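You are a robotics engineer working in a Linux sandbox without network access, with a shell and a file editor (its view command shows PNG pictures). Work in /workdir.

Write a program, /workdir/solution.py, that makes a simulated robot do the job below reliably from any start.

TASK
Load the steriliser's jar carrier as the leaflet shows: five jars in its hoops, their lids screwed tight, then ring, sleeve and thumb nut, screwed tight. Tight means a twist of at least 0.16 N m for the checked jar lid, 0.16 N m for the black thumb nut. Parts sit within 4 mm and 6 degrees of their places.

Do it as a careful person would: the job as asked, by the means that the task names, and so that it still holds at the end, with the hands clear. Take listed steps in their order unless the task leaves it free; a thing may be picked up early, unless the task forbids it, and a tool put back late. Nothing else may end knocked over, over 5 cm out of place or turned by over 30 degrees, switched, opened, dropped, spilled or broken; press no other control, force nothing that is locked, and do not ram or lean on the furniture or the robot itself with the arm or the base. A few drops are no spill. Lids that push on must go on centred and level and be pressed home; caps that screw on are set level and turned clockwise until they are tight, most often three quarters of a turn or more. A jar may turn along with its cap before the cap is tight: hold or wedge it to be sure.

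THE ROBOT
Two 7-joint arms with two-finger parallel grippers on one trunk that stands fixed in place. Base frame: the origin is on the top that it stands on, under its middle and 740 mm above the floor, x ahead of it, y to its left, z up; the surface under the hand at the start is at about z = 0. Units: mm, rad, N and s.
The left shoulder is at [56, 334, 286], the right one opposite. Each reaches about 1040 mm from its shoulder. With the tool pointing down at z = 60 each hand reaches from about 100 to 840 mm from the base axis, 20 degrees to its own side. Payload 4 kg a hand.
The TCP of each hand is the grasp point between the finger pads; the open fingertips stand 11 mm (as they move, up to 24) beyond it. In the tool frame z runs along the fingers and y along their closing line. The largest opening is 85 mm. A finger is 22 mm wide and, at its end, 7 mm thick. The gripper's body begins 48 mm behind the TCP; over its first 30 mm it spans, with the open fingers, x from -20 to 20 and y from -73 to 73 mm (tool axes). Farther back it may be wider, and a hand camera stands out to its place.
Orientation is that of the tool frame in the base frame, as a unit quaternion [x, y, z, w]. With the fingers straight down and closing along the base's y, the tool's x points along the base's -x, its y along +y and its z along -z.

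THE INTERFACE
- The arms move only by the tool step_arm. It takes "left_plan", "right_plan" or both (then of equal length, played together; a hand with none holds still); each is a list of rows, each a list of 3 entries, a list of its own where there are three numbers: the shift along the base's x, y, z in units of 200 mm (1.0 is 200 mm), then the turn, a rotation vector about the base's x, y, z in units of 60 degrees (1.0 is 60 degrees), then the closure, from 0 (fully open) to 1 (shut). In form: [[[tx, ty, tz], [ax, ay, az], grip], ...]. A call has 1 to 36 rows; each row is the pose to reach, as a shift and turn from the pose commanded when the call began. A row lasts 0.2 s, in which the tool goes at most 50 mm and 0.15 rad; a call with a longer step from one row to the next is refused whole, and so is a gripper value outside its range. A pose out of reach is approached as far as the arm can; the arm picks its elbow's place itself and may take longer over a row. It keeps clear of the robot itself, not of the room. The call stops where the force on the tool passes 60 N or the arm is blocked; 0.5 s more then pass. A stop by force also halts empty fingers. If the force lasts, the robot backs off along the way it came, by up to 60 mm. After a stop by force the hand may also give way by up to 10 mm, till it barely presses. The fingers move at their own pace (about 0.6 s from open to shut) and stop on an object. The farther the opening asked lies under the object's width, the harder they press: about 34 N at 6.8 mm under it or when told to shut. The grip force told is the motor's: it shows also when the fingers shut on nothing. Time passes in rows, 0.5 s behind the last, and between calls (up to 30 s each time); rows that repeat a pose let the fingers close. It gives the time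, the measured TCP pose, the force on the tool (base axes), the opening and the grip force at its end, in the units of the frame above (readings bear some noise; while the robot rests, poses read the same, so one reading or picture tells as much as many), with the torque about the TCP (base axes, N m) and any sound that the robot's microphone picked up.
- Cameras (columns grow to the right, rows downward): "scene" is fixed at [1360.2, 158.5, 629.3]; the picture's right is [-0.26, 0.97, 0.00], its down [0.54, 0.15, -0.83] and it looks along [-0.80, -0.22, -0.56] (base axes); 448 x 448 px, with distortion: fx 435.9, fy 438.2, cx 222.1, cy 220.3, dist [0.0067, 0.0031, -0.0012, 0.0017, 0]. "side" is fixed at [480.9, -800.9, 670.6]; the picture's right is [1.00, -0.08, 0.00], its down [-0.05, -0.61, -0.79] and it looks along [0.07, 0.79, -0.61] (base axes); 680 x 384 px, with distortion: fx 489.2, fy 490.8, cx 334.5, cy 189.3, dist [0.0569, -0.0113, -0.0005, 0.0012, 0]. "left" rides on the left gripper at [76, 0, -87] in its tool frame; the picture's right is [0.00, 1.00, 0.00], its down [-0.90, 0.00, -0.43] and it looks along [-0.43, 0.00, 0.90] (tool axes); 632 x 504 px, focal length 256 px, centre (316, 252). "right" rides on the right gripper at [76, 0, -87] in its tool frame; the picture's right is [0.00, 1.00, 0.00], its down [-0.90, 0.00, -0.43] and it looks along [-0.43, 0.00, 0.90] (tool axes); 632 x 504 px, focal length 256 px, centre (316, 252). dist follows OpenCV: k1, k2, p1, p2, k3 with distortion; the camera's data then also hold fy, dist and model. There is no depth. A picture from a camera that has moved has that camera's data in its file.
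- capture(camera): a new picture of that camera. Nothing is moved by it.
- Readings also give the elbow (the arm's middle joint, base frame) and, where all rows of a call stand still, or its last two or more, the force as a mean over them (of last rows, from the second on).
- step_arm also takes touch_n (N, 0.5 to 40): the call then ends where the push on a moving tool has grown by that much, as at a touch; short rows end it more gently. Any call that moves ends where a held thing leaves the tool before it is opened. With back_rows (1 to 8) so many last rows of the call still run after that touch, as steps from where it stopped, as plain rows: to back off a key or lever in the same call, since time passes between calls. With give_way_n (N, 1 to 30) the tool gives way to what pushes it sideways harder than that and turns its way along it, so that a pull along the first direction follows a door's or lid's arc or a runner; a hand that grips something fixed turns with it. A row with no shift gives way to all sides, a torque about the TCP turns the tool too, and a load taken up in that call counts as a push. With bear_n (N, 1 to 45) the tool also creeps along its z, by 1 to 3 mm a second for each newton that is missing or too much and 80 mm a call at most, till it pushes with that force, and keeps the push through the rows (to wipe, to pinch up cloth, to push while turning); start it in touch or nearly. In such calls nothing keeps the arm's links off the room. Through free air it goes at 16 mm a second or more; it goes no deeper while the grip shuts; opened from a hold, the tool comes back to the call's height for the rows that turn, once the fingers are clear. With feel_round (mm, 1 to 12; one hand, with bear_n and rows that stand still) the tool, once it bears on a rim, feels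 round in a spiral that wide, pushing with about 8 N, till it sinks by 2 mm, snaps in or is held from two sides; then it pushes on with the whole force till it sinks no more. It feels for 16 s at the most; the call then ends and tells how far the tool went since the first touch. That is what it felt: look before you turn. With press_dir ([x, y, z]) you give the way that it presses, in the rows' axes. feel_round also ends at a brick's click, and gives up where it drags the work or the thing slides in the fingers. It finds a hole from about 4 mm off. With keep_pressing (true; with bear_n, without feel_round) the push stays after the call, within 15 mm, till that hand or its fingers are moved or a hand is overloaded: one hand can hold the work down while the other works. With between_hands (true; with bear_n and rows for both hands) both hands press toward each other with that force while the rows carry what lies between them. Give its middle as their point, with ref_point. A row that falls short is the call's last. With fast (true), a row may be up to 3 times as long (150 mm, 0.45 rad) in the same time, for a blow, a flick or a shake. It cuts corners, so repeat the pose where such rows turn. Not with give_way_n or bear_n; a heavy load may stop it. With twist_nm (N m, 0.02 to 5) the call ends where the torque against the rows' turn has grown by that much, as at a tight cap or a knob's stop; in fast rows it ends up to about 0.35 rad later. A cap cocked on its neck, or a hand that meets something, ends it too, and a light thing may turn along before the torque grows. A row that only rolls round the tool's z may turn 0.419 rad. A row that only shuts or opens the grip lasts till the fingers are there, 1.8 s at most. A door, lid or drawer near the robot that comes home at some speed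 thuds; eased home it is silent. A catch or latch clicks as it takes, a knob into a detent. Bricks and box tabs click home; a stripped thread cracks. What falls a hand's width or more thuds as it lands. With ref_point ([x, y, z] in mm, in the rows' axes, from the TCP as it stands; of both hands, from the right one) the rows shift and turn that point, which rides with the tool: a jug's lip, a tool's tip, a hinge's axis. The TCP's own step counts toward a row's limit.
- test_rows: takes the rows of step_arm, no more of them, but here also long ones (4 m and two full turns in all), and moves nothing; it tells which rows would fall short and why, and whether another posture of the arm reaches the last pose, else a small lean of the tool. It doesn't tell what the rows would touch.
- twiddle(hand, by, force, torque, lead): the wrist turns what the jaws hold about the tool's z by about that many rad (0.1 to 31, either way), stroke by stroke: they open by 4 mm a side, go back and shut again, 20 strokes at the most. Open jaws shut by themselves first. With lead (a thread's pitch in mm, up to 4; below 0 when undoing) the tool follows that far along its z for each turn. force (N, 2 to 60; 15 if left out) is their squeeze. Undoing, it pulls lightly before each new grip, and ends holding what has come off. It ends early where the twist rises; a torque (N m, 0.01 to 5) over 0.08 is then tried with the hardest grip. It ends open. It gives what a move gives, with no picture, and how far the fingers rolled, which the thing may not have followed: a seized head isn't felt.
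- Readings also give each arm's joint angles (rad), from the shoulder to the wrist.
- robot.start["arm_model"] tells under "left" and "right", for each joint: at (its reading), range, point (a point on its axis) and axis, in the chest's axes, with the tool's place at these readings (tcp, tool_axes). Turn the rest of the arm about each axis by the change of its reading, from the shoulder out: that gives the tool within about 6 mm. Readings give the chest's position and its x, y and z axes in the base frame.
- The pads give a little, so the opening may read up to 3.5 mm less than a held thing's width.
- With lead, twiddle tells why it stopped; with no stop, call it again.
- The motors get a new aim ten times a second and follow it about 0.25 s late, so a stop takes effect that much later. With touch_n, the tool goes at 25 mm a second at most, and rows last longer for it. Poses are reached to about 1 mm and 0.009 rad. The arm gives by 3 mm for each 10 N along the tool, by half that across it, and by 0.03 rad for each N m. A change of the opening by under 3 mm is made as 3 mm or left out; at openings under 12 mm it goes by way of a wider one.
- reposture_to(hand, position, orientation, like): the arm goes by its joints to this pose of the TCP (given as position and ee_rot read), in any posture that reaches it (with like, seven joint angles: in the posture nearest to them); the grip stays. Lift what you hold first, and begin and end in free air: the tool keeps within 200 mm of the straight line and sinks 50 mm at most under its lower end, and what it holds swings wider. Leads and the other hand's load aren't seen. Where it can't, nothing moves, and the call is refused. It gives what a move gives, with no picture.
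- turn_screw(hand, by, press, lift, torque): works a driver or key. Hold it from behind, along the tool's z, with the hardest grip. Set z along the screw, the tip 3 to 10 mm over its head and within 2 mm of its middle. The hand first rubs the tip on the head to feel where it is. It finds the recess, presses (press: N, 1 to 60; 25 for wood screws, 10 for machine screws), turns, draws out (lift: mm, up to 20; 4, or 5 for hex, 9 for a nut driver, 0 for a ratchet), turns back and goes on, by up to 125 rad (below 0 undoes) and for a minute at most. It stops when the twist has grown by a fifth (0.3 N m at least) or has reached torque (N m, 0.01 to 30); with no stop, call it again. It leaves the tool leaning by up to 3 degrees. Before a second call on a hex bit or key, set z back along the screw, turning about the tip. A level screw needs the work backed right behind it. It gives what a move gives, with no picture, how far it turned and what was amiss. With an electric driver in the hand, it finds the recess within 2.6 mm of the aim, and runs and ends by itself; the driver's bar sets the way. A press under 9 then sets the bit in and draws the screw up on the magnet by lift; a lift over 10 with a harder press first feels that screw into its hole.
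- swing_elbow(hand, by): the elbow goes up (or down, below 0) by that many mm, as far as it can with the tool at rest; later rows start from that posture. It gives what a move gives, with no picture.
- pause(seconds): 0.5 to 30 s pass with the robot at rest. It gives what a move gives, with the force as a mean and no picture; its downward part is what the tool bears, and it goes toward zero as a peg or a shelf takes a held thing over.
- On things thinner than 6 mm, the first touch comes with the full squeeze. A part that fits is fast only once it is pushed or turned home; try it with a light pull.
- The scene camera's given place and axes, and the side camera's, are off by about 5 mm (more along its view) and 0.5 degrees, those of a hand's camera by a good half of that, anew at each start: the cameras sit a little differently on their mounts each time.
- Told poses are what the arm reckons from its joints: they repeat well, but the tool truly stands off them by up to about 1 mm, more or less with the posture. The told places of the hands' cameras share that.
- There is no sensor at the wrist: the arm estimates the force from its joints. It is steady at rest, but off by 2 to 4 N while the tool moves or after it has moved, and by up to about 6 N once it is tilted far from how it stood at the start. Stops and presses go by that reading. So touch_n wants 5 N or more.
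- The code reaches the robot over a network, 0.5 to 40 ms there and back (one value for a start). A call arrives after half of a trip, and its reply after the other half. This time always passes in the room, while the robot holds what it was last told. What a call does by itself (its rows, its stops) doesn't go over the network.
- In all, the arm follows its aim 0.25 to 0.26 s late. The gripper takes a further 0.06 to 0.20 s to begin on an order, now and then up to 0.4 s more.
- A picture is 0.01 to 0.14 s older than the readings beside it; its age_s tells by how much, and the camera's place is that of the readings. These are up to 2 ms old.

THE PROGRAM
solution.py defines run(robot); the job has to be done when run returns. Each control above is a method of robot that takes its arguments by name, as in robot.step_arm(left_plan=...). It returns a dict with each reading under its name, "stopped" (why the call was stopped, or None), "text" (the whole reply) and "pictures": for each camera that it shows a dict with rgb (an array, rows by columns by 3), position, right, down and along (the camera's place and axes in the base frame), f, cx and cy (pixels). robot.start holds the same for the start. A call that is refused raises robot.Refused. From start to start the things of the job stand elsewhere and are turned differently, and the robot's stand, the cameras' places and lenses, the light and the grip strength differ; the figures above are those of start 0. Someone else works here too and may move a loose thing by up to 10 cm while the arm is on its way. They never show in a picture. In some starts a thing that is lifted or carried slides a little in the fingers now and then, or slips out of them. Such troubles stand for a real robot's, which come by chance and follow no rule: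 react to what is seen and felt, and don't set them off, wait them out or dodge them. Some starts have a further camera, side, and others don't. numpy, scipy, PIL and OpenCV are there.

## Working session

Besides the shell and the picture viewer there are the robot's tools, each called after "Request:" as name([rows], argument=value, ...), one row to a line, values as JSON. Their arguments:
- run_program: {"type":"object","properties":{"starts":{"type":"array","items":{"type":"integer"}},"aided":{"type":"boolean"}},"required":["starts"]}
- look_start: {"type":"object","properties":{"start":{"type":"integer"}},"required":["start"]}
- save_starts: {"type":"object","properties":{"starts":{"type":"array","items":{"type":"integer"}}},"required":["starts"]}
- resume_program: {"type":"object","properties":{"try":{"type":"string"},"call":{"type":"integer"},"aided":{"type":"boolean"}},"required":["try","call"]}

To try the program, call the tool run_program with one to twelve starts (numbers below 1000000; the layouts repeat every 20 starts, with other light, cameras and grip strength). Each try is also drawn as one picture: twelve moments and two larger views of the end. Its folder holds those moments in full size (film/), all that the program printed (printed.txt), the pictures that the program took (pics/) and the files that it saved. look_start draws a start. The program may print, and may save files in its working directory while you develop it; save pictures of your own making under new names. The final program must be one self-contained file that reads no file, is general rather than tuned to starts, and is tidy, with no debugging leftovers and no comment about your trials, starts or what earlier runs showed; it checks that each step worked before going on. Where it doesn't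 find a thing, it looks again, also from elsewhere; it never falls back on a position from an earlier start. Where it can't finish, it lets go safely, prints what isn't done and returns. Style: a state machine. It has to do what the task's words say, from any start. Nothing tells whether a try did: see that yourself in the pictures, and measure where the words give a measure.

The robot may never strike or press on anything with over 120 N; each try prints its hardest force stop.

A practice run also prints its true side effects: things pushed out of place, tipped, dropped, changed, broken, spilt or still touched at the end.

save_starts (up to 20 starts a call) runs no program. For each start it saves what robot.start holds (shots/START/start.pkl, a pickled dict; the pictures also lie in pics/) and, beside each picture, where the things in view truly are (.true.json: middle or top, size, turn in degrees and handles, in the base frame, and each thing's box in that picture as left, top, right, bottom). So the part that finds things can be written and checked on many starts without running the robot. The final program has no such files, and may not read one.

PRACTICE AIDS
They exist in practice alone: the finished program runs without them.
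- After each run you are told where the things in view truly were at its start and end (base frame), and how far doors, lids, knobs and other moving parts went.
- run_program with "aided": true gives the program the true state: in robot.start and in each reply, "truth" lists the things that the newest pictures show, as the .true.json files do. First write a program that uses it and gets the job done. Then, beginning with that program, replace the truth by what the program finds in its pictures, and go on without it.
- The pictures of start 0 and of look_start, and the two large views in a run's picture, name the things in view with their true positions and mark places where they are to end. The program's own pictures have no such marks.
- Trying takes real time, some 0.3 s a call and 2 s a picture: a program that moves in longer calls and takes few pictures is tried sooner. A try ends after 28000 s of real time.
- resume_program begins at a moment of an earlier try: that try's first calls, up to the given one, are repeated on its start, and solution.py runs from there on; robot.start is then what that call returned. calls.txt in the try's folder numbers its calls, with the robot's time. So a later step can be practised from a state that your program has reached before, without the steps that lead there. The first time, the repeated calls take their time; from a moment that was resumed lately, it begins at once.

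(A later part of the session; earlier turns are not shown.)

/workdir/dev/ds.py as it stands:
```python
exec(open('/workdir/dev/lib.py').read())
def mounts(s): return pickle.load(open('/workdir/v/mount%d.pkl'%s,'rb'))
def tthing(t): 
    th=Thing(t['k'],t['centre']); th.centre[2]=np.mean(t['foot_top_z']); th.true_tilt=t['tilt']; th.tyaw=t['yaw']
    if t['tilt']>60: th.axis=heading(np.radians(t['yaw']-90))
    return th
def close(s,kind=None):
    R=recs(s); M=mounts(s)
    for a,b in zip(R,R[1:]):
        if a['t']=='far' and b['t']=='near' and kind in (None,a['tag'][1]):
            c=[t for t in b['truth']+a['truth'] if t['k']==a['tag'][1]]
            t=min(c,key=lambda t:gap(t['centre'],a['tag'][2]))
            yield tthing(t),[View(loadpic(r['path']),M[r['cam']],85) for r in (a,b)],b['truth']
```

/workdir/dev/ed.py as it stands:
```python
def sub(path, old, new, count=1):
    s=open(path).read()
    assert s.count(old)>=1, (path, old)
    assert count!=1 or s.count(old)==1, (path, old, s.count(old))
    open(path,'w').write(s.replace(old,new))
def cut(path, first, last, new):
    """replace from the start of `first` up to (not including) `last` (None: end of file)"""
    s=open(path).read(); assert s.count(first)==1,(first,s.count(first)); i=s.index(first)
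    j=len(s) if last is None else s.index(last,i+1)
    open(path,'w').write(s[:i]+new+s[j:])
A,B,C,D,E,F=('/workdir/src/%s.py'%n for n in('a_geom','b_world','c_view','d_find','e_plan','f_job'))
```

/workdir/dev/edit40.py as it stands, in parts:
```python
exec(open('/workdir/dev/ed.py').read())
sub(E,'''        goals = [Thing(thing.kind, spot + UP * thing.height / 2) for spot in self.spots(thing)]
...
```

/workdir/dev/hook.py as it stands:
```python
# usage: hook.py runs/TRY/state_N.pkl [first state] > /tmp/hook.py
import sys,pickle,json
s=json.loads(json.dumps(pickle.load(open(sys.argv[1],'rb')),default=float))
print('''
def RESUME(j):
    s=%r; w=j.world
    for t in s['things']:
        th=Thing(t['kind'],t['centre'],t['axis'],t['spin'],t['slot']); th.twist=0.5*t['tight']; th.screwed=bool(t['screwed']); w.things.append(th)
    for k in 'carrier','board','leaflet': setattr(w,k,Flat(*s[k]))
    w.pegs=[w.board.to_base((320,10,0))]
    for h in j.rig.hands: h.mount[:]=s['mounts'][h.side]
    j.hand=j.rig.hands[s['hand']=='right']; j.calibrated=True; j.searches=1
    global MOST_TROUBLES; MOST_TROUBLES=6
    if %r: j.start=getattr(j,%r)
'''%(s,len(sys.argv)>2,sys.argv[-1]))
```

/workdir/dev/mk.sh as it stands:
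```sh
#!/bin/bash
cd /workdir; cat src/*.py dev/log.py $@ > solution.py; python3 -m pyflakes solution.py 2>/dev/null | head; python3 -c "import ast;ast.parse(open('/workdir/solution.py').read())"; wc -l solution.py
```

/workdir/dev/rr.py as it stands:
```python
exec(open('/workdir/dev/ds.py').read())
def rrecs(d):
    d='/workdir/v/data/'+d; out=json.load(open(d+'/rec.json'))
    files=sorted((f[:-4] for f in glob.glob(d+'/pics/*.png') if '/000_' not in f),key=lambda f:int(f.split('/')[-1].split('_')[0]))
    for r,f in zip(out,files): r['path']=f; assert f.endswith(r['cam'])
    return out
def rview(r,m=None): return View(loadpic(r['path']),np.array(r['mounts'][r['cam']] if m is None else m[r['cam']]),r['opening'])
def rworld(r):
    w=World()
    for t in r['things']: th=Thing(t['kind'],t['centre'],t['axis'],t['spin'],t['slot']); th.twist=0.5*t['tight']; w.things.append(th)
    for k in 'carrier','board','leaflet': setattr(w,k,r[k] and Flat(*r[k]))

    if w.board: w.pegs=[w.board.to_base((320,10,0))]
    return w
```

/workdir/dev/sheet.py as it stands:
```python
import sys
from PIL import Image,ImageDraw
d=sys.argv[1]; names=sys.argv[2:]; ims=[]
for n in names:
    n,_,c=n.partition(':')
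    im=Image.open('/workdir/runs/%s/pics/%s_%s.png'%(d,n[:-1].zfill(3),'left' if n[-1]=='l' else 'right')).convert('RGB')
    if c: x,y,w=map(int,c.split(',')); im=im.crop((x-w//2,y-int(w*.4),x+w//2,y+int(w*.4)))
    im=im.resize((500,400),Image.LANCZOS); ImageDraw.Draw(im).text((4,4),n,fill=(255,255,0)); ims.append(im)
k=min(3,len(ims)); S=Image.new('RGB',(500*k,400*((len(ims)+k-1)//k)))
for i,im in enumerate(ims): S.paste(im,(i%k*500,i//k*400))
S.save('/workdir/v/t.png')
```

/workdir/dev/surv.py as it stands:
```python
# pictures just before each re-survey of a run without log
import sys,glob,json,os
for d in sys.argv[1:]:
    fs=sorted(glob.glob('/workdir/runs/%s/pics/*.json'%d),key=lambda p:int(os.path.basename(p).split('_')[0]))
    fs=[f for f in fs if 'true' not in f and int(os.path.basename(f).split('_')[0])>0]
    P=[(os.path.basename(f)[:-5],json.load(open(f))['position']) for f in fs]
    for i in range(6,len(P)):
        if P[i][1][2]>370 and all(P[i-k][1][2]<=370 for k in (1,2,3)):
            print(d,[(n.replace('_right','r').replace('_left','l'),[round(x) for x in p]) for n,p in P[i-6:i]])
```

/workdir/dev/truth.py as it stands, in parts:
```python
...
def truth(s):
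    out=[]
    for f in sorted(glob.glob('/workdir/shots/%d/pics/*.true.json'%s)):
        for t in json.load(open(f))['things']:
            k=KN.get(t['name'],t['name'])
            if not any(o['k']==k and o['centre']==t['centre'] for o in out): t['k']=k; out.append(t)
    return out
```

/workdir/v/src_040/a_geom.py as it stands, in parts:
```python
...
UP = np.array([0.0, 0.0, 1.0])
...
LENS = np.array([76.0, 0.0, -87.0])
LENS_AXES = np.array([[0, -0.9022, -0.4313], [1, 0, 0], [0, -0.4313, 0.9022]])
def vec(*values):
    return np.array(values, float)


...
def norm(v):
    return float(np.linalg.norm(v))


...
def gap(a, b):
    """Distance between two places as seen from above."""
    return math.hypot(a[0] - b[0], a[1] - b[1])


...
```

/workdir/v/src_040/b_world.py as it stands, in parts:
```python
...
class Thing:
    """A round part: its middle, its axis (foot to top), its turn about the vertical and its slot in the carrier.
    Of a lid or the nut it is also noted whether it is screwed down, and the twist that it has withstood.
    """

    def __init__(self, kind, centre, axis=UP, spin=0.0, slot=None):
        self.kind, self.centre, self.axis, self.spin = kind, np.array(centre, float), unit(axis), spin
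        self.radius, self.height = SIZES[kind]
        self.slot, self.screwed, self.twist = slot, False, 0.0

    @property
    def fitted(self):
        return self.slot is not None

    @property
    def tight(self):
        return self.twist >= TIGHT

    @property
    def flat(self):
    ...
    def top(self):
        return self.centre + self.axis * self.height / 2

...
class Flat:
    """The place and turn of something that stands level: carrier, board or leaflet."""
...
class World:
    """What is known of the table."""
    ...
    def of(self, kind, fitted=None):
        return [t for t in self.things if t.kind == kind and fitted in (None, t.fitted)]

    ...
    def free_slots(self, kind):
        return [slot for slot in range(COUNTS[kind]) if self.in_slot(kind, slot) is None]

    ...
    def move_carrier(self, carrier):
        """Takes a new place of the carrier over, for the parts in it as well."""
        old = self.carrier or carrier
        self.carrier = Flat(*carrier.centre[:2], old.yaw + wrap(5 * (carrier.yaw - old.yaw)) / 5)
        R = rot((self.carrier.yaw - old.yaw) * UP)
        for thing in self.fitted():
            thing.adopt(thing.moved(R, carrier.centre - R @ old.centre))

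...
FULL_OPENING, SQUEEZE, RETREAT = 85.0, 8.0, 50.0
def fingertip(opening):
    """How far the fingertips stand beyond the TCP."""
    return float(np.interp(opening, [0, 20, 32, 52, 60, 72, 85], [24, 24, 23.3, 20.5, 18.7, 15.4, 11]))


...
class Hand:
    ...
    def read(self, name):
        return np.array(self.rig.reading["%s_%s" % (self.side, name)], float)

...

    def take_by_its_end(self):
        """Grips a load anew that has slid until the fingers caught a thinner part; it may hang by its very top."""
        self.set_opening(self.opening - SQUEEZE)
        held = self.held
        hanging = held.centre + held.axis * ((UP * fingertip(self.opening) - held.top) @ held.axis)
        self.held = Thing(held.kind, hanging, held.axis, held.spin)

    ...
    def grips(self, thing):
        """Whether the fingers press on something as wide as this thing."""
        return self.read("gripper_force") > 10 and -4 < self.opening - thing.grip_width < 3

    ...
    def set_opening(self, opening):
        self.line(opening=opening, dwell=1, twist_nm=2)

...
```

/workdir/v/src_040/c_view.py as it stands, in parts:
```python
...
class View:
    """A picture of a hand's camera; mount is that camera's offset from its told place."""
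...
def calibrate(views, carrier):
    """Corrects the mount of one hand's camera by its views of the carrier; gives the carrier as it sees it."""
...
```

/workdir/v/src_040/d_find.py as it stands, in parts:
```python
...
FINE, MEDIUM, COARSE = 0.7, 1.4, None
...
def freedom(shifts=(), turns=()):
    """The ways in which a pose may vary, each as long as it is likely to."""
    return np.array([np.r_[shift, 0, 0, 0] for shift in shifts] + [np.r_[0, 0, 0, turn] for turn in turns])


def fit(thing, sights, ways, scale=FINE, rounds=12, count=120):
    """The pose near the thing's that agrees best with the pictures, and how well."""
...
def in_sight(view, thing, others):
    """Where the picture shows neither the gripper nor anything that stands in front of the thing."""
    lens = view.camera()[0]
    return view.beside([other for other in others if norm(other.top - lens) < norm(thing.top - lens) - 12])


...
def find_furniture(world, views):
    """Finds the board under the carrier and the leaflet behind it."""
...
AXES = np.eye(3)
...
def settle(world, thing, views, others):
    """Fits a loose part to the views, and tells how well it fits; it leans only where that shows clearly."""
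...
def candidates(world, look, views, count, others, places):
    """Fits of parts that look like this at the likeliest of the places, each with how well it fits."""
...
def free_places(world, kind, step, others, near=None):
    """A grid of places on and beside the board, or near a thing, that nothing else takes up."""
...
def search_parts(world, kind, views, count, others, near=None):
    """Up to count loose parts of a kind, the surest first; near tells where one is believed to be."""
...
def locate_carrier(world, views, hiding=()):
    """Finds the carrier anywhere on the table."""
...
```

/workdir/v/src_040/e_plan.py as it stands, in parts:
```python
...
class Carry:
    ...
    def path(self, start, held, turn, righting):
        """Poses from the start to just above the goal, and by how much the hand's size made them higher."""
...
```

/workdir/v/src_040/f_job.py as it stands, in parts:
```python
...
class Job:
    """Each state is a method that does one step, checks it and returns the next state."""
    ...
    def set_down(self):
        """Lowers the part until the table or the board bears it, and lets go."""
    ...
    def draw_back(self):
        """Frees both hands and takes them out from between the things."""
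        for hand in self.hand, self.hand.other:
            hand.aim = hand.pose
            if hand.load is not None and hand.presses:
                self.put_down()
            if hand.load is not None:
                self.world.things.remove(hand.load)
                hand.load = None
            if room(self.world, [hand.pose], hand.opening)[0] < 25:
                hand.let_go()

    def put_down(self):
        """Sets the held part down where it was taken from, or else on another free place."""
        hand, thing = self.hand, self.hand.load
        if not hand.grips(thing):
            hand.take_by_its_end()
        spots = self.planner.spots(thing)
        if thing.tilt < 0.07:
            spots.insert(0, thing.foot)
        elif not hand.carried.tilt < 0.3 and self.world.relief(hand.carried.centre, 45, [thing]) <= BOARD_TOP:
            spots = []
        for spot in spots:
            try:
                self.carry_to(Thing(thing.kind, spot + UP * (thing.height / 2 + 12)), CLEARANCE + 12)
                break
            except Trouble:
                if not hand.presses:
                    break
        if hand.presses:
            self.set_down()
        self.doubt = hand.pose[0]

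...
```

View /workdir/v/t.png

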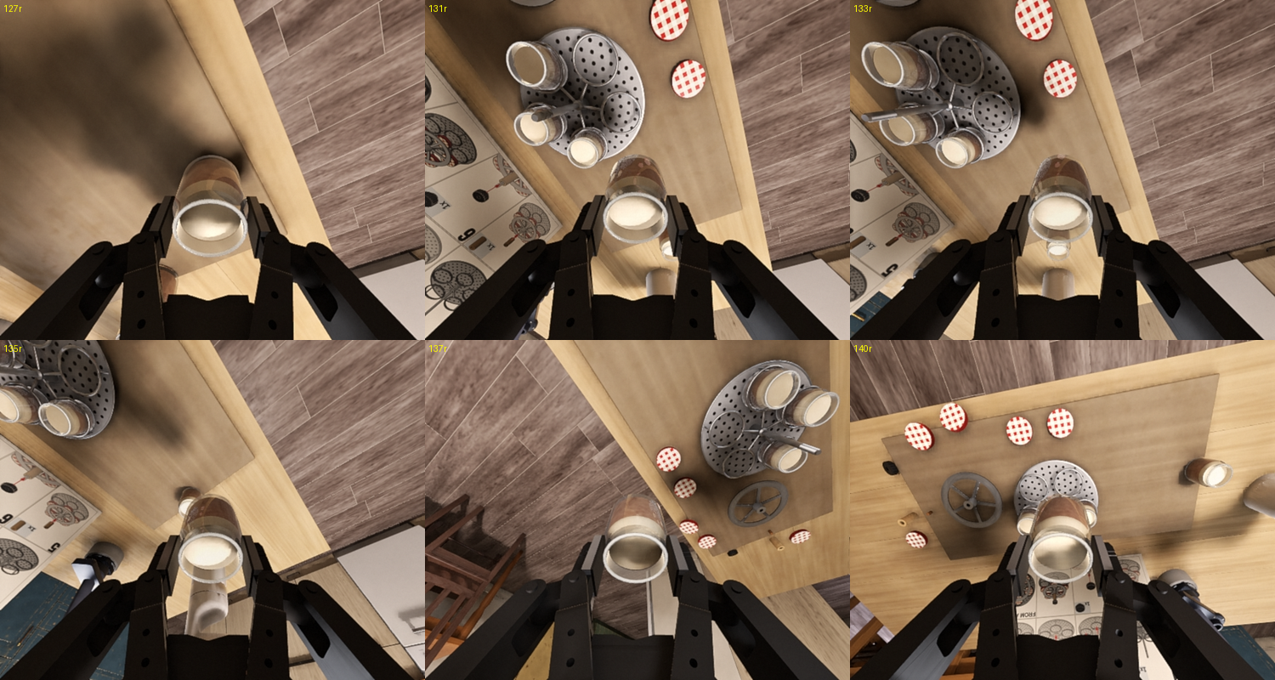

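```bash
cd /workdir && cat > dev/edit41.py <<'EOF'
exec(open('/workdir/dev/ed.py').read())
cut(B,'    def take_by_its_end(self):','    @property\n    def presses','''    def still_holds(self):
        """Whether the load is in the fingers. They feel for one that has slid, as it may hang loosely by its top."""
        if self.load is not None and not self.grips(self.load):
            self.set_opening(max(self.opening - SQUEEZE, 4))
            held = self.held
            hanging = held.centre + held.axis * ((UP * fingertip(self.opening) - held.top) @ held.axis)
            self.held = Thing(held.kind, hanging, held.axis, held.spin)
        return self.load is not None and self.presses

''')
sub(F,'''            if hand.load is not None and hand.presses:
                self.put_down()''','''            if hand.still_holds():
                self.put_down()''')
sub(F,'''        if not hand.grips(thing):
            hand.take_by_its_end()
        spots =''','''        spots =''')
sub(F,'''                if not hand.presses:
                    break
        if hand.presses:
            self.set_down()''','''                if not hand.still_holds():
                    break
        if hand.still_holds():
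            self.set_down()''')
EOF
python3 dev/edit41.py; grep -n "take_by_its_end" src/*.py dev/log.py dev/mock.py; grep -n "left the tool" v/data/03[0-5]_*/log.txt runs/03[0-9]_*/log.txt 2>/dev/null | grep "#" | sed 's/.*\/\(03[0-9]_start[0-9]*\)\/log.txt:/\1 /' | sort -u | cut -c1-120 | head -40; cat dev/log.py | sed -n 1,200p | grep -n "RESUME\|state_\|pickle" | cut -c1-200
```

```text
030_start103 1104: 1592    #632 step l t995 [768.8 185.6 48.5] yaw -165 tilt 30.4 Fz -0.5 Tz 0.04 w 23.6 0.0      stoppe
030_start107 458:  523    #172 step r t350 [411.9 -199.6 77.2] yaw 169 tilt 0.4 Fz -0.7 Tz -0.16 w 46.0 0.0      stopped
030_start111 401:  460    #144 step r t320 [479.5 -124.8 118.4] yaw -24 tilt 0.2 Fz 1.3 Tz 0.05 w 46.1 0.0      stopped 
033_start128 1019: 1697    #595 step l t971 [594.4 86.4 131.6] yaw 180 tilt 0.1 Fz -0.3 Tz 0.08 w 11.5 0.0      stopped 
035_start200 1270: 1560    #638 step l t1048 [566.6 196.4 117.0] yaw 75 tilt 0.1 Fz 0.6 Tz -0.21 w 13.3 0.1      stopped
035_start204 469:  445    #188 step r t380 [322.1 -101.5 138.1] yaw 60 tilt 0.4 Fz 0.2 Tz -0.08 w 41.4 0.0      stopped 
2:import time as _time, os as _os, json as _json, pickle as _pickle, traceback as _tb
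57:def _state_wrap(name):
64:        if name=='choose': _pickle.dump(_state(),open('state_%d.pkl'%getattr(self.rig.robot,'_n',0),'wb'))
68:for _n in 'survey inspect choose fetch carry set_down topple insert screw_lid back_off hold_jar shift_carrier tighten_lid turn_ring screw_nut recover leave'.split(): _state_wrap(_n)
75:    if 'RESUME' in globals(): RESUME(j)
```

```bash
cd /workdir; grep -n "still_holds" src/*.py; ls runs | grep -E "^0[23][0-9]_start(11|31|51|71|91|111|211)$"; python3 - <<'EOF'
import pickle,glob,numpy as np
for d in glob.glob('/workdir/runs/03[0-4]_start*11'):
    for f in sorted(glob.glob(d+'/state_*.pkl'),key=lambda p:int(p.split('_')[-1][:-4])):
        s=pickle.load(open(f,'rb')); J=[t for t in s['things'] if t['kind']=='jar']
        if sum(t['slot'] is not None for t in J)==3: print(f,[(np.round(t['centre'][:2]).tolist(),t['slot']) for t in J],np.round(s['carrier'],2))
EOF
```

```text
src/b_world.py:365:    def still_holds(self):
src/f_job.py:483:            if hand.still_holds():
src/f_job.py:504:                if not hand.still_holds():
src/f_job.py:506:        if hand.still_holds():
023_start31
026_start51
027_start71
029_start91
030_start111
034_start211
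/workdir/runs/030_start111/state_131.pkl [([416.0, 36.0], 2), ([493.0, 49.0], 1), ([410.0, -293.0], None), ([405.0, -39.0], 3), ([251.0, -264.0], None)] [ 4.6288e+02 -1.0290e+01 -1.5000e-01]
/workdir/runs/030_start111/state_165.pkl [([417.0, 37.0], 2), ([493.0, 50.0], 1), ([405.0, -38.0], 3), ([469.0, -178.0], None), ([251.0, -263.0], None)] [ 4.6328e+02 -1.0250e+01 -1.5000e-01]
/workdir/runs/030_start111/state_171.pkl [([416.0, 36.0], 2), ([493.0, 49.0], 1), ([405.0, -39.0], 3), ([469.0, -178.0], None), ([251.0, -263.0], None)] [ 4.6277e+02 -1.0220e+01 -1.5000e-01]
```

```bash
cd /workdir && cat > dev/mounts.py <<'EOF'
# camera mounts of a run without log, from its first pictures
import sys,glob,json,os,numpy as np
from PIL import Image
exec(''.join(open(f).read() for f in sorted(glob.glob('/workdir/src/*.py'))))
def pics(d):
    fs=sorted(glob.glob('/workdir/runs/%s/pics/*.json'%d),key=lambda p:int(os.path.basename(p).split('_')[0]))
    return [f for f in fs if 'true' not in f and int(os.path.basename(f).split('_')[0])>0]
def view(f,mount,opening=85.):
    p=json.load(open(f)); p['rgb']=np.array(Image.open(f[:-5]+'.png').convert('RGB')); return View(p,mount,opening)
def mounts(d,first=0):
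    M={'left':np.zeros(6),'right':np.zeros(6)}; w=World()
    V=[(s,view(f,M[s])) for f in pics(d)[first:first+12] for s in M if s in os.path.basename(f)]
    locate_carrier(w,[v for _,v in V[:6]])
    for s in M: w.move_carrier(calibrate([v for t,v in V if t==s],w.carrier))
    find_furniture(w,[v for _,v in V[:6]])
    return M,w,[v for _,v in V]
if __name__=='__main__':
    M,w,_=mounts(sys.argv[1]); print({k:v.round(5).tolist() for k,v in M.items()})
EOF
M=$(python3 dev/mounts.py 041_start231); echo $M
python3 dev/hook.py runs/030_start111/state_131.pkl recover > /tmp/hook.py
cat >> /tmp/hook.py <<EOF
_R0=RESUME
def RESUME(j):
    _R0(j)
    for h in j.rig.hands: h.mount[:]=$M[h.side]
    h=j.hand=j.rig.hands[1]; h.load=min(j.world.of('jar',False),key=lambda t:gap(t.centre,(410,-293))); h.held=Thing('jar',(0,0,25),-UP)
_choose=Job.choose
def _ch(self):
    if not self.world.free_slots('jar'): print('DEV STOP: jars in'); return None
    return _choose(self)
_ch.__name__='choose'; Job.choose=_ch
EOF
dev/mk.sh /tmp/hook.py
```

```text
{'left': [1.88793, 1.08523, -9.83296, -0.00133, 0.00582, 0.00119], 'right': [1.98984, -4.22821, -3.63102, -0.00017, -0.00505, 0.00018]}
2552 solution.py
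```

Request:
resume_program(try="041_start231", call=105, aided=true)

```text
start 231: the program ran to its end; ended at 371 s after 85 calls; force stops 0; side effects: none; picture: runs/042_start231/film.png
truly, at the start (base frame, mm): jar carrier middle [463.0, -10.0, 92.0], turned 45.0 degrees; small rillettes jar middle [318.0, -216.0, 45.0], turned 142.0 degrees; small rillettes jar middle [250.0, -264.0, 45.0], turned 92.0 degrees; small rillettes jar middle [488.0, -219.0, 45.0], turned 45.0 degrees; small rillettes jar middle [291.0, -131.0, 45.0], turned 130.0 degrees; small rillettes jar middle [410.0, -294.0, 45.0], turned 120.0 degrees; clamping ring middle [633.0, 110.0, 23.0], turned 45.0 degrees; wooden sleeve middle [745.0, 246.0, 20.0], turned 137.0 degrees; checked jar lid middle [555.0, -159.0, 17.0], turned 45.0 degrees; checked jar lid middle [615.0, -99.0, 17.0], turned 45.0 degrees; checked jar lid middle [736.0, -42.0, 14.0], turned 147.0 degrees; checked jar lid middle [780.0, 32.0, 17.0], turned 135.0 degrees; checked jar lid middle [716.0, 315.0, 5.0], turned 135.0 degrees; black thumb nut middle [817.0, 140.0, 11.0], turned 85.0 degrees; leaflet middle [252.0, 195.0, 133.0], turned 43.0 degrees; jar board middle [488.0, -35.0, 13.0], turned 45.0 degrees
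truly, at the end (base frame, mm): jar carrier middle [463.0, -10.0, 92.0], turned 45.0 degrees; small rillettes jar middle [494.0, 48.0, 53.0], turned 97.0 degrees; small rillettes jar middle [529.0, -22.0, 53.0], turned 47.0 degrees; small rillettes jar middle [416.0, 35.0, 53.0], turned 90.0 degrees; small rillettes jar middle [405.0, -41.0, 53.0], turned 55.0 degrees; small rillettes jar middle [473.0, -76.0, 53.0], turned 141.0 degrees; clamping ring middle [633.0, 110.0, 23.0], turned 45.0 degrees; wooden sleeve middle [745.0, 246.0, 20.0], turned 137.0 degrees; checked jar lid middle [555.0, -159.0, 17.0], turned 45.0 degrees; checked jar lid middle [615.0, -99.0, 17.0], turned 45.0 degrees; checked jar lid middle [736.0, -42.0, 14.0], turned 147.0 degrees; checked jar lid middle [780.0, 32.0, 17.0], turned 135.0 degrees; checked jar lid middle [716.0, 315.0, 5.0], turned 135.0 degrees; black thumb nut middle [817.0, 140.0, 11.0], turned 85.0 degrees; jar board middle [488.0, -35.0, 13.0], turned 45.0 degrees; leaflet middle [252.0, 195.0, 133.0], turned 43.0 degrees
truly, parts that move: nutcracker lever turns from 0 (shut) to 77 (open) degrees: 0 at the start, 0 to 0 on the way, 0 at the end
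DEV STOP: jars in
```

```bash
cd /workdir && sed -n 1,14p runs/042_start231/log.txt | cut -c1-150; grep -E "STATE fetch|TROUBLE|END" runs/042_start231/log.txt | cut -c1-150; echo; grep -c refused runs/041_start237/calls.txt; grep -l "found no way" v/data/*/log.txt runs/*/log.txt 2>/dev/null | sed 's/.*\/\(0[0-9]*_start[0-9]*\).*/\1/' | sort -u | tr '\n' ' '
```

```text
  181 STATE recover 
  182    #2 step r t223 [478.1 -145.6 111.7] yaw 159 tilt 0.4 Fz 1.1 Tz 0.08 w 46.4 26.7 twist_nm=2    
  186    #3 step r t225 [409.4 -293.6 118.5] yaw 159 tilt 0.1 Fz -1.5 Tz -0.01 w 46.4 27.6     
  188    #4 step r t226 [409.6 -293.2 118.4] yaw 159 tilt 0.2 Fz -1.4 Tz -0.01 w 46.4 27.3 twist_nm=2    
  188 STATE set_down 
  191    #5 step r t228 [411.0 -293.0 86.1] yaw 159 tilt 0.2 Fz 0.1 Tz 0.05 w 46.4 27.4 touch_n=6     stopped in row 8 (right hand): the force on the 
  192    #6 step r t230 [409.9 -292.7 86.2] yaw 159 tilt 0.2 Fz -0.7 Tz 0.03 w 58.0 0.1 twist_nm=2    
  193    #7 step r t230 [410.0 -293.3 137.0] yaw 159 tilt 0.1 Fz -0.3 Tz 0.1 w 58.0 0.1 twist_nm=2    
  193 STATE survey 
  195    #8 repo r t232 [385.1 -251.0 240.3] yaw -180 tilt 0.1 Fz -1.4 Tz -0.18 w 58.0 0.1     
  195    #9 capture 0
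  197    #10 step r t234 [385.2 -334.3 239.8] yaw 180 tilt 0.2 Fz 0.6 Tz -0.19 w 58.0 0.1     
  197    #11 capture 1
  199    #12 repo r t237 [417.6 -334.5 320.1] yaw 166 tilt 7.9 Fz -1.5 Tz 0.06 w 58.0 0.0     
  278 STATE fetch right jar at (405.9, -292.7, 45.0), tilted 0 deg -> jar at (472.9, -76.7, 53.4), tilted 0 deg slot 4 lean 0
  311 STATE fetch right jar at (249.2, -265.3, 45.0), tilted 0 deg -> jar at (357.1, -236.1, 45.0), tilted 0 deg slot None lean 15
  334 STATE fetch right jar at (357.3, -236.4, 45.0), tilted 0 deg -> jar at (528.1, -21.5, 53.4), tilted 0 deg slot 0 lean 0
  363 END troubles 0

0
027_start70 028_start76 033_start114 
```

```bash
cd /workdir && for r in 028_start76 033_start114; do f=$(ls v/data/$r/log.txt runs/$r/log.txt 2>/dev/null | head -1); echo == $r; grep -n -B9 -A1 "found no way" $f | grep -v "measure_\|match_\|search_" | cut -c1-190 | head -16; done; cat dev/rel.py | head -30
```

```text
== 028_start76
1058- 1358    #479 step r t834 [409.0 -37.0 102.6] yaw -157 tilt 0.1 Fz 2.1 Tz 0.1 w 52.5 41.9 twist_nm=2   TW 0.09 -0.31 
1059- 1362    #480 step r t835 [409.4 -37.2 102.5] yaw -159 tilt 0.1 Fz 1.5 Tz -0.19 w 52.5 42.6 twist_nm=0.5   TW -0.19 -0.11  stopped in row 3 (right hand): the torque grew by the amount a
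1060- 1366    #481 step r t836 [409.3 -37.1 102.5] yaw -158 tilt 0.1 Fz 1.3 Tz 0.07 w 59.8 0.0 twist_nm=2   TW 0.08 -0.32 
1061- 1373    #482 step r t838 [409.1 -37.5 201.8] yaw -158 tilt 0.1 Fz 0.7 Tz 0.04 w 59.8 0.0 twist_nm=2   TW 0.05 -0.32 
1062- 1374    #483 step l t840 [385.8 -42.4 70.3] yaw 9 tilt 60.1 Fz 1.9 Tz -0.32 w 62.6 0.1 twist_nm=2   TW -0.31 0.05 
1063- 1375    #484 step l t841 [343.7 -50.1 95.6] yaw 9 tilt 60.1 Fz 2.8 Tz -0.31 w 62.6 0.1 twist_nm=2   TW -0.31 0.05 
1064- 1375 STATE choose 
1065- 1375 STATE hold_jar 
1066- 1379    #485 repo l t844 [317.0 16.1 268.2] yaw 59 tilt 49.8 Fz 0.9 Tz -0.25 w 62.6 0.0     
1067: 1379    REFUSED reposture_to reposture_to was refused: it found no way there; nothing moved
1068: 1379 TROUBLE hold_jar reposture_to was refused: it found no way there; nothing moved 
1069- 1379 STATE recover 
== 033_start114
915- 1362    #500 step l t802 [525.1 -16.3 102.8] yaw -33 tilt 0.4 Fz -0.3 Tz 0.22 w 60.4 0.0 twist_nm=2   TW 0.21 0.20 
916- 1366    #501 step l t803 [524.9 -16.0 203.0] yaw -33 tilt 0.4 Fz -0.1 Tz 0.1 w 60.4 0.1 twist_nm=2   TW 0.09 0.18 
917- 1368    #502 step r t804 [540.7 -33.3 66.2] yaw -50 tilt 75.8 Fz 0.2 Tz 0.17 w 62.8 0.1 twist_nm=2   TW 0.19 0.09 
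918- 1369    #503 step r t805 [573.3 -69.9 77.6] yaw -50 tilt 75.8 Fz 0.1 Tz 0.07 w 62.8 0.1 twist_nm=2   TW 0.12 0.10 
919- 1369 STATE choose 
920- 1369 STATE hold_jar 
921- 1374    #504 repo l t811 [300.2 499.9 410.4] yaw -34 tilt 0.2 Fz -0.4 Tz 0.12 w 60.4 0.1   DQ 0.18  
922- 1375    #505 step r t812 [573.1 -69.6 77.7] yaw -50 tilt 75.8 Fz 0.6 Tz 0.04 w 62.8 0.1 twist_nm=2    
923- 1380    #506 repo r t816 [548.5 -90.1 253.2] yaw -143 tilt 68.2 Fz -1.5 Tz 0.14 w 62.8 0.1     
924: 1380    REFUSED reposture_to reposture_to was refused: it found no way there; nothing moved
925: 1380 TROUBLE hold_jar reposture_to was refused: it found no way there; nothing moved 
926- 1380 STATE recover 
import json,sys,math
for d in sys.argv[1:]:
    R=json.load(open('runs/%s/rec.json'%d)); print(d); first={}
    hist={}
    for r in R:
        J=[t for t in r['truth'] if t['k']=='jar' and t['foot_top_z'][0]>17 and t['foot_top_z'][0]<23]
        for l in [t for t in r['truth'] if t['k']=='lid' and t['foot_top_z'][0]>70]:
            if not J: continue
            j=min(J,key=lambda j:math.dist(j['centre'][:2],l['centre'][:2]))
            if math.dist(j['centre'][:2],l['centre'][:2])>8: continue
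            key=next((k for k in hist if math.dist(k,j['centre'][:2])<15),tuple(j['centre'][:2]))
            rel=l['yaw']-j['yaw']; first.setdefault(key,rel); v=(rel-first[key]+10)%360-370; v=0 if v<-355 else v
            h=hist.setdefault(key,[]); e='%d(z%d)'%(v,l['foot_top_z'][0])
            if not h or abs(h[-1][0]-v)>1.5: h.append((v,e))
    for k,h in hist.items(): print('  ',k,*[e for _,e in h])
```

```bash
cd /workdir && python3 dev/surv.py 041_start227 041_start223 041_start226 041_start237 040_start212 041_start228 | cut -c1-260
```

```text
041_start227 [('594l', [408, 43, 308]), ('601l', [401, 13, 301]), ('603l', [475, 56, 301]), ('609r', [487, -385, 239]), ('612r', [529, -436, 328]), ('614r', [530, -352, 328])]
041_start227 [('629l', [513, 32, 302]), ('631l', [430, 47, 302]), ('636l', [671, 327, 214]), ('638l', [661, 281, 160]), ('640l', [617, 302, 310]), ('642l', [589, 223, 305])]
041_start227 [('658r', [514, -55, 303]), ('660r', [432, -70, 302]), ('664l', [648, 299, 214]), ('666l', [650, 252, 161]), ('668l', [637, 306, 317]), ('670l', [585, 241, 303])]
041_start223 [('287r', [470, -36, 303]), ('289r', [553, -21, 302]), ('293r', [669, -132, 207]), ('295r', [713, -117, 154]), ('297r', [671, -103, 332]), ('300r', [592, -116, 308])]
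041_start226 [('071r', [422, -106, 302]), ('073r', [494, -64, 302]), ('076r', [726, -216, 268]), ('079r', [687, -194, 213]), ('081r', [711, -236, 326]), ('083r', [639, -194, 327])]
041_start237 [('092r', [511, 88, 303]), ('094r', [585, 46, 302]), ('097r', [387, -76, 268]), ('099r', [348, -53, 213]), ('101r', [299, -54, 328]), ('104r', [371, -95, 328])]
041_start237 [('547r', [507, -2, 299]), ('549r', [549, -22, 245]), ('575l', [492, 59, 298]), ('577l', [532, 38, 244]), ('604r', [320, -5, 328]), ('606r', [319, 80, 327])]
041_start237 [('618l', [509, 338, 389]), ('620l', [599, 115, 406]), ('622l', [556, 82, 301]), ('624l', [472, 66, 301]), ('631r', [189, -536, 328]), ('633r', [162, -459, 306])]
041_start237 [('648l', [555, 80, 301]), ('650l', [472, 66, 302]), ('660l', [551, 28, 298]), ('662l', [533, 69, 244]), ('683l', [477, 106, 327]), ('685l', [531, 40, 326])]
040_start212 [('116r', [434, -85, 302]), ('118r', [518, -70, 302]), ('121r', [541, -353, 268]), ('123r', [498, -340, 213]), ('126r', [510, -356, 327]), ('128r', [426, -371, 327])]
041_start228 [('047r', [398, -10, 302]), ('049r', [453, 55, 302]), ('052r', [399, -141, 268]), ('054r', [360, -163, 213]), ('061r', [336, -206, 328]), ('063r', [410, -164, 328])]
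041_start228 [('563r', [428, -14, 300]), ('565r', [472, -28, 245]), ('595l', [509, 70, 298]), ('597l', [476, 41, 244]), ('621r', [496, -54, 328]), ('623r', [549, 11, 328])]
```

```bash
cd /workdir && python3 dev/sheet.py 041_start227 609r 636l 638l && cp v/t.png /tmp/t1.png && python3 dev/sheet.py 041_start227 664l 666l 668l && cp v/t.png /tmp/t2.png && python3 -c "
from PIL import Image
m=Image.new('RGB',(1500,800))
for i,f in enumerate(['/tmp/t1.png','/tmp/t2.png']): m.paste(Image.open(f),(0,400*i))
m.resize((1200,640)).save('v/t.png')"
```

```text
(no output)
```

View /workdir/v/t.png

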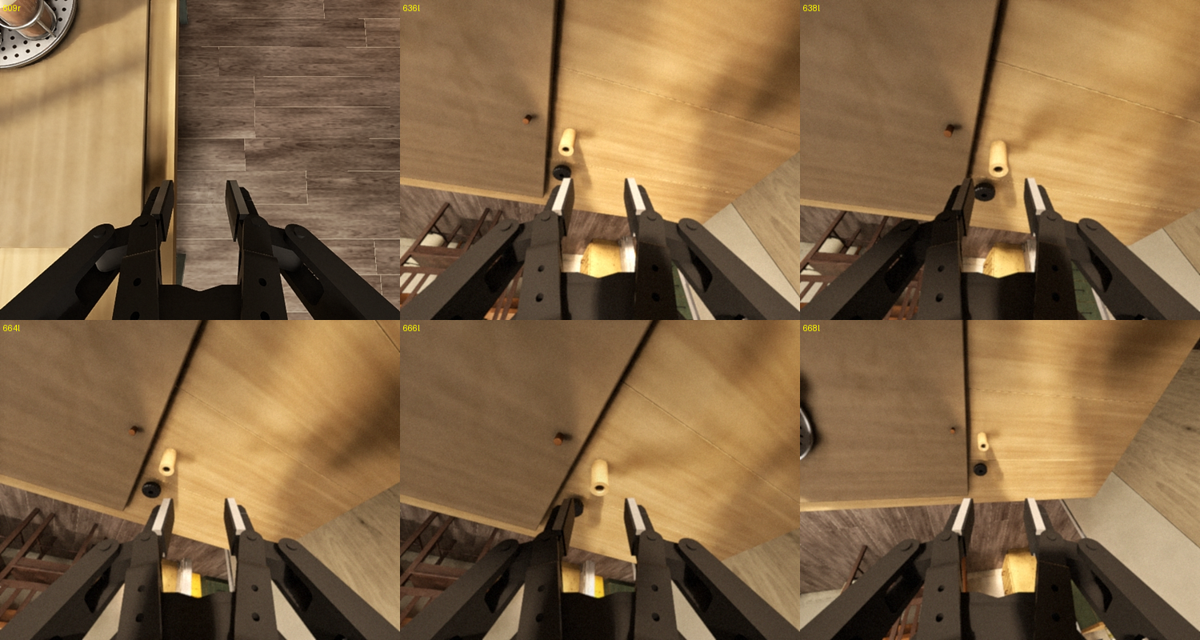

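```bash
cd /workdir && cat > dev/s227.py <<'EOF'
exec(open('/workdir/dev/mounts.py').read().split("if __name__")[0])
d='041_start227'; M,w,V=mounts(d)
P={int(os.path.basename(f).split('_')[0]):f for f in pics(d)}
def vs(ns,op=40.): return [view(P[n],M['left' if 'left' in P[n] else 'right'],op) for n in ns]
nut=Thing('nut',(813,169,8.5)); true=Thing('sleeve',(761,223,20))
print('later pictures',[n for n in P if n>668][:24])
later=[n for n in P if n>668 and json.load(open(P[n]))['position'][2]<230][:2]
for ns in ([636],[636,638],[664],[664,666],later[:1],later):
    v=vs(ns); t,val=settle(w,true,v,[nut]); f=search_parts(w,'sleeve',v,1,[nut],true)
    print(ns,'settle',t.centre.round(1),'tilt %.2f v %.2f'%(t.tilt,val),'found',[(x.centre.round(1),round(x.tilt,2)) for x in f],'plain',[round(fit(t,[(x,in_sight(x,t,[nut]))],freedom(AXES*.5),FINE,4,40)[1],2) for x in v])
t,val=settle(w,true,V,[nut]); print('survey: true sleeve',t.centre.round(1),'%.2f'%val)
for look,c in ('sleeve',1),('lying sleeve',1.4):
    print(look,[(x.centre.round(0).tolist(),round(x.tilt,2),round(v,2)) for x,v in candidates(w,look,V,4,[nut],free_places(w,'sleeve',3*c,[nut]))])
EOF
python3 dev/s227.py; cat dev/reg.py | head -40
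```

```text
later pictures [670, 672, 674, 676, 680, 682, 684, 686, 688, 692, 694, 704, 706, 711, 713, 717, 719, 726, 728, 732, 734, 744, 746, 750]
[636] settle [761.5 222.3  20. ] tilt 0.00 v 0.51 found [(array([765.2, 215.9,  10. ]), 1.57)] plain [0.51]
[636, 638] settle [761.6 222.6  20. ] tilt 0.00 v 0.49 found [] plain [0.51, 0.45]
[664] settle [761.4 223.1  20. ] tilt 0.00 v 0.41 found [] plain [0.42]
[664, 666] settle [758.4 224.3  20. ] tilt 0.00 v 0.35 found [] plain [0.4, 0.28]
[692] settle [761.8 222.9  20. ] tilt 0.00 v 0.59 found [(array([761.8, 222.9,  20. ]), 0.0)] plain [0.6]
[692, 694] settle [761.6 222.8  20. ] tilt 0.00 v 0.64 found [(array([761.6, 222.8,  20. ]), 0.0)] plain [0.59, 0.64]
survey: true sleeve [761.4 222.5  20. ] 0.59
sleeve [([761.0, 222.0, 20.0], 0.0, 0.59), ([357.0, -364.0, 32.0], 0.0, 0.45), ([186.0, -87.0, 16.0], 1.28, 0.43), ([346.0, -368.0, 20.0], 1.09, 0.35)]
lying sleeve [([794.0, 16.0, 15.0], 1.5, 0.47), ([525.0, 158.0, 22.0], 1.57, 0.39), ([340.0, -566.0, 10.0], 1.57, 0.42), ([391.0, -396.0, 10.0], 1.57, 0.41)]
# regression of the finder on recorded runs: close looks (fetch) and surveys
exec(open('/workdir/dev/rr.py').read())
import collections,time
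np.set_printoptions(precision=1,suppress=True,linewidth=200)
RUNS=sorted(os.path.basename(d) for d in glob.glob('/workdir/v/data/0*') if sys.argv[2] in d)
def near(T,th):
    c=[t for t in T if t['k']==th.kind]
    if not c: return None,None
    t=min(c,key=lambda t:gap(t['centre'],th.centre)); return t,th.centre-vec(*t['centre'][:2],np.mean(t['foot_top_z']))
pl=[];n=0
for d in RUNS[int(sys.argv[1])::2]:
    R=rrecs(d)
    for i,r in enumerate(R[:-1]):
        if r['state']=='fetch' and R[i+1]['state']=='fetch' and R[i+1]['n']==r['n']+2:
            w=rworld(r); vs=[rview(r),rview(R[i+1])]; tip=vs[1].camera()[0]+np.array(R[i+1]['R'])@(vec(0,0,75)-LENS)
            th=min((t for t in w.things if not t.fitted),key=lambda t:norm(t.centre-tip)); oth=[t for t in w.things if t is not th]
            f=search_parts(w,th.kind,vs,1,oth,th); n+=1
            if not f: print(d,i,'not found',th); continue
            f=f[0]; t,e=near(R[i+1]['truth'],f); p=fit(f,[(vs[1],in_sight(vs[1],f,oth))],freedom(AXES*0.5),FINE,4,40)[1]; pl.append(p)
            if t and (norm(e)>2.5 or abs(min(np.degrees(f.tilt),180-np.degrees(f.tilt))-min(t['tilt'],180-t['tilt']))>5 or p<0.5): print(d,i,f,'err',e,t['tilt'],'v%.2f plain %.2f'%(f.value,p))
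print(n,np.sort(pl)[:8]*100)
```

```bash
cd /workdir && cat dev/rr.py | head -30; ls v/data | cut -d_ -f1 | uniq -c | tr '\n' ' '; ls shots | tr '\n' ' '; ls shots/7 shots/7/pics; python3 -c "
import json; t=json.load(open('shots/7/pics/000_scene.true.json')); print(json.dumps(t)[:700])"; cat dev/truth.py | head -20
```

```text
exec(open('/workdir/dev/ds.py').read())
def rrecs(d):
    d='/workdir/v/data/'+d; out=json.load(open(d+'/rec.json'))
    files=sorted((f[:-4] for f in glob.glob(d+'/pics/*.png') if '/000_' not in f),key=lambda f:int(f.split('/')[-1].split('_')[0]))
    for r,f in zip(out,files): r['path']=f; assert f.endswith(r['cam'])
    return out
def rview(r,m=None): return View(loadpic(r['path']),np.array(r['mounts'][r['cam']] if m is None else m[r['cam']]),r['opening'])
def rworld(r):
    w=World()
    for t in r['things']: th=Thing(t['kind'],t['centre'],t['axis'],t['spin'],t['slot']); th.twist=0.5*t['tight']; w.things.append(th)
    for k in 'carrier','board','leaflet': setattr(w,k,r[k] and Flat(*r[k]))

    if w.board: w.pegs=[w.board.to_base((320,10,0))]
    return w
     10 028      12 029      12 030      12 033      12 034       5 035      12 040      12 041 0 1 10 11 12 13 14 15 16 17 18 19 2 3 4 5 6 7 8 9 shots/7:
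pics
start.pkl

shots/7/pics:
000_left.json
000_left.png
000_left.true.json
000_right.json
000_right.png
000_right.true.json
000_scene.json
000_scene.png
000_scene.true.json
000_side.json
000_side.png
000_side.true.json
{"time_s": 0.0, "things": [{"name": "jar carrier", "centre": [463.0, -10.0, 92.0], "size": [206.0, 206.0, 159.0], "yaw": 45.0, "tilt": 0, "foot_top_z": [12.0, 171.0], "box": [228, 151, 315, 232]}, {"name": "small rillettes jar", "centre": [343.0, -364.0, 45.0], "size": [54.0, 54.0, 66.0], "yaw": 73.0, "tilt": 0, "foot_top_z": [12.0, 78.0], "box": [154, 89, 176, 121]}, {"name": "small rillettes jar", "centre": [267.0, -211.0, 45.0], "size": [54.0, 54.0, 66.0], "yaw": 147.0, "tilt": 0, "foot_top_z": [12.0, 78.0], "box": [220, 89, 241, 121]}, {"name": "small rillettes jar", "centre": [505.0, -215.0, 45.0], "size": [54.0, 54.0, 66.0], "yaw": -145.0, "tilt": 0, "foot_top_z": [12.0, 78.0], "box": 
import json,glob,numpy as np
KN={'small rillettes jar':'jar','checked jar lid':'lid','clamping ring':'ring','wooden sleeve':'sleeve','black thumb nut':'nut','jar carrier':'carrier','leaflet':'leaflet','jar board':'board'}
def truth(s):
    out=[]
    for f in sorted(glob.glob('/workdir/shots/%d/pics/*.true.json'%s)):
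        for t in json.load(open(f))['things']:
            k=KN.get(t['name'],t['name'])
            if not any(o['k']==k and o['centre']==t['centre'] for o in out): t['k']=k; out.append(t)
    return out
```

```bash
cd /workdir && cat > dev/sv1.py <<'EOF'
# per run: survey views, close looks at the sleeve / nut at its start place, true pose, phantoms -> v/sl/RUN.pkl
exec(open('/workdir/dev/mounts.py').read().split("if __name__")[0]); exec(open('/workdir/dev/truth.py').read())
import pickle
os.makedirs('/workdir/v/sl',exist_ok=True)
def pics(d):
    fs=sorted(glob.glob('/workdir/v/data/%s/pics/*.json'%d),key=lambda p:int(os.path.basename(p).split('_')[0]))
    return [f for f in fs if 'true' not in f and int(os.path.basename(f).split('_')[0])>0]
for d in sorted(os.listdir('/workdir/v/data'))[int(sys.argv[1])::2]:
    try: M,w,V=mounts(d)
    except Exception as e: print(d,'skip',e); continue
    T=truth(int(d.split('start')[1])%20); out={'M':M,'furn':[(*f.centre[:2],f.yaw) for f in (w.carrier,w.board,w.leaflet)],'survey':pics(d)[:12]}
    out['others']=[(t['k'],(*t['centre'][:2],np.mean(t['foot_top_z']))) for t in T if t['k'] in ('jar','lid','ring','nut')]
    t=next(t for t in T if t['k']=='sleeve'); c=vec(*t['centre'][:2],np.mean(t['foot_top_z'])); out['true']=c; out['tilt']=t['tilt']
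    P=[(f,json.load(open(f))) for f in pics(d)]; out['close']=[]
    for (f,a),(g,b) in zip(P,P[1:]):
        R=np.array([b[k] for k in('right','down','along')]).T@LENS_AXES.T; tip=np.array(b['position'])+R@(vec(0,0,68)-LENS)
        if norm(tip-c)<14 and 60<norm(np.array(a['position'])-b['position'])<80: out['close'].append((f,g))
    pickle.dump(out,open('/workdir/v/sl/%s.pkl'%d,'wb'))
EOF
export OMP_NUM_THREADS=1 OPENBLAS_NUM_THREADS=1; (python3 dev/sv1.py 0 & python3 dev/sv1.py 1; wait); ls v/sl | wc -l
cat > dev/sv2.py <<'EOF'
exec(open('/workdir/dev/mounts.py').read().split("if __name__")[0]); import pickle
def load(p):
    o=pickle.load(open(p,'rb')); w=World(); w.carrier,w.board,w.leaflet=(Flat(*f) for f in o['furn'])
    vw=lambda f,op: view(f,o['M']['left' if 'left' in os.path.basename(f) else 'right'],op)
    return o,w,[Thing(k,c) for k,c in o['others']],[vw(f,85.) for f in o['survey']],[[vw(f,40.) for f in c] for c in o['close']]
if __name__=='__main__':
  for p in sorted(glob.glob('/workdir/v/sl/*.pkl'))[int(sys.argv[1])::2]:
    o,w,oth,V,C=load(p)
    if o['tilt']>10: continue
    true=Thing('sleeve',o['true']); t,v=settle(w,true,V,oth)
    ph=[(x,u) for look,c in (('sleeve',1),('lying sleeve',1.4)) for x,u in candidates(w,look,V,4,oth,free_places(w,'sleeve',3*c,oth)) if gap(x.centre,true.centre)>25]
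    cl=[settle(w,true,c,[x for x in oth if x.kind=='nut']) for c in C]
    print(os.path.basename(p)[:-4],'%.2f'%v,'%.1f'%gap(t.centre,true.centre),'ph %.2f %.2f'%tuple(max([u for x,u in ph if x.lying==l],default=0) for l in (False,True)),'close',*['%.2f/%.1f'%(u,gap(x.centre,true.centre)) for x,u in cl],flush=True)
EOF
(timeout 520 python3 dev/sv2.py 0 > /tmp/a.txt & timeout 520 python3 dev/sv2.py 1 > /tmp/b.txt; wait); cat /tmp/a.txt /tmp/b.txt > /tmp/sl0.txt; wc -l /tmp/sl0.txt; sort -k2 -n /tmp/sl0.txt | head -8; echo; sort -k8 -n /tmp/sl0.txt | awk 'NF>7' | head -8; echo; sort -k5 -nr /tmp/sl0.txt | head -4; echo; sort -k6 -nr /tmp/sl0.txt | head -4
```

```text
87
Still running in the background as job /tmp/bash_jobs.1000/ca4facb73fe2 (pid 9551).
```

```bash
cat /tmp/bash_jobs.1000/ca4facb73fe2/stdout /tmp/bash_jobs.1000/ca4facb73fe2/stderr; awk '{print $2}' /tmp/sl0.txt | sort -n | awk '{a[NR]=$1} END{print "median",a[int(NR/2)]}'
```

```text
87
71 /tmp/sl0.txt
041_start227 0.59 0.6 ph 0.13 0.47 close 0.49/0.7 0.35/2.9 0.64/0.6
030_start108 0.77 1.0 ph 0.00 0.65 close 1.00/0.6
034_start203 0.81 0.6 ph 0.00 0.44 close 1.15/0.5
035_start204 0.81 0.8 ph 0.00 0.61 close
028_start63 0.83 2.1 ph 0.00 0.47 close 1.04/1.0
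033_start112 0.85 1.8 ph 0.00 0.55 close 0.97/1.8
033_start117 0.85 1.0 ph 0.00 0.49 close 1.15/0.9
029_start84 0.87 1.4 ph 0.00 0.56 close

041_start227 0.59 0.6 ph 0.13 0.47 close 0.49/0.7 0.35/2.9 0.64/0.6
040_start214 0.90 0.7 ph 0.00 0.63 close 0.72/0.9
030_start107 1.15 1.1 ph 0.00 0.50 close 0.73/0.4
033_start116 1.11 0.5 ph 0.00 0.60 close 0.74/0.3
033_start114 0.97 1.2 ph 0.00 0.52 close 0.84/0.9
040_start219 0.90 0.9 ph 0.00 0.56 close 0.90/0.6
028_start67 1.05 0.5 ph 0.34 0.46 close 0.92/1.0
029_start87 1.10 0.7 ph 0.00 0.46 close 0.92/0.6

040_start218 0.99 1.1 ph 0.38 0.61 close 1.29/0.9
029_start83 0.99 1.3 ph 0.36 0.48 close 0.98/1.5
028_start67 1.05 0.5 ph 0.34 0.46 close 0.92/1.0
030_start103 1.14 0.7 ph 0.33 0.42 close 1.26/0.5

029_start88 0.99 0.7 ph 0.00 0.69 close 0.96/1.2
041_start228 0.97 0.3 ph 0.00 0.67 close 1.09/0.3
030_start108 0.77 1.0 ph 0.00 0.65 close 1.00/0.6
040_start214 0.90 0.7 ph 0.00 0.63 close 0.72/0.9
median 0.99
```

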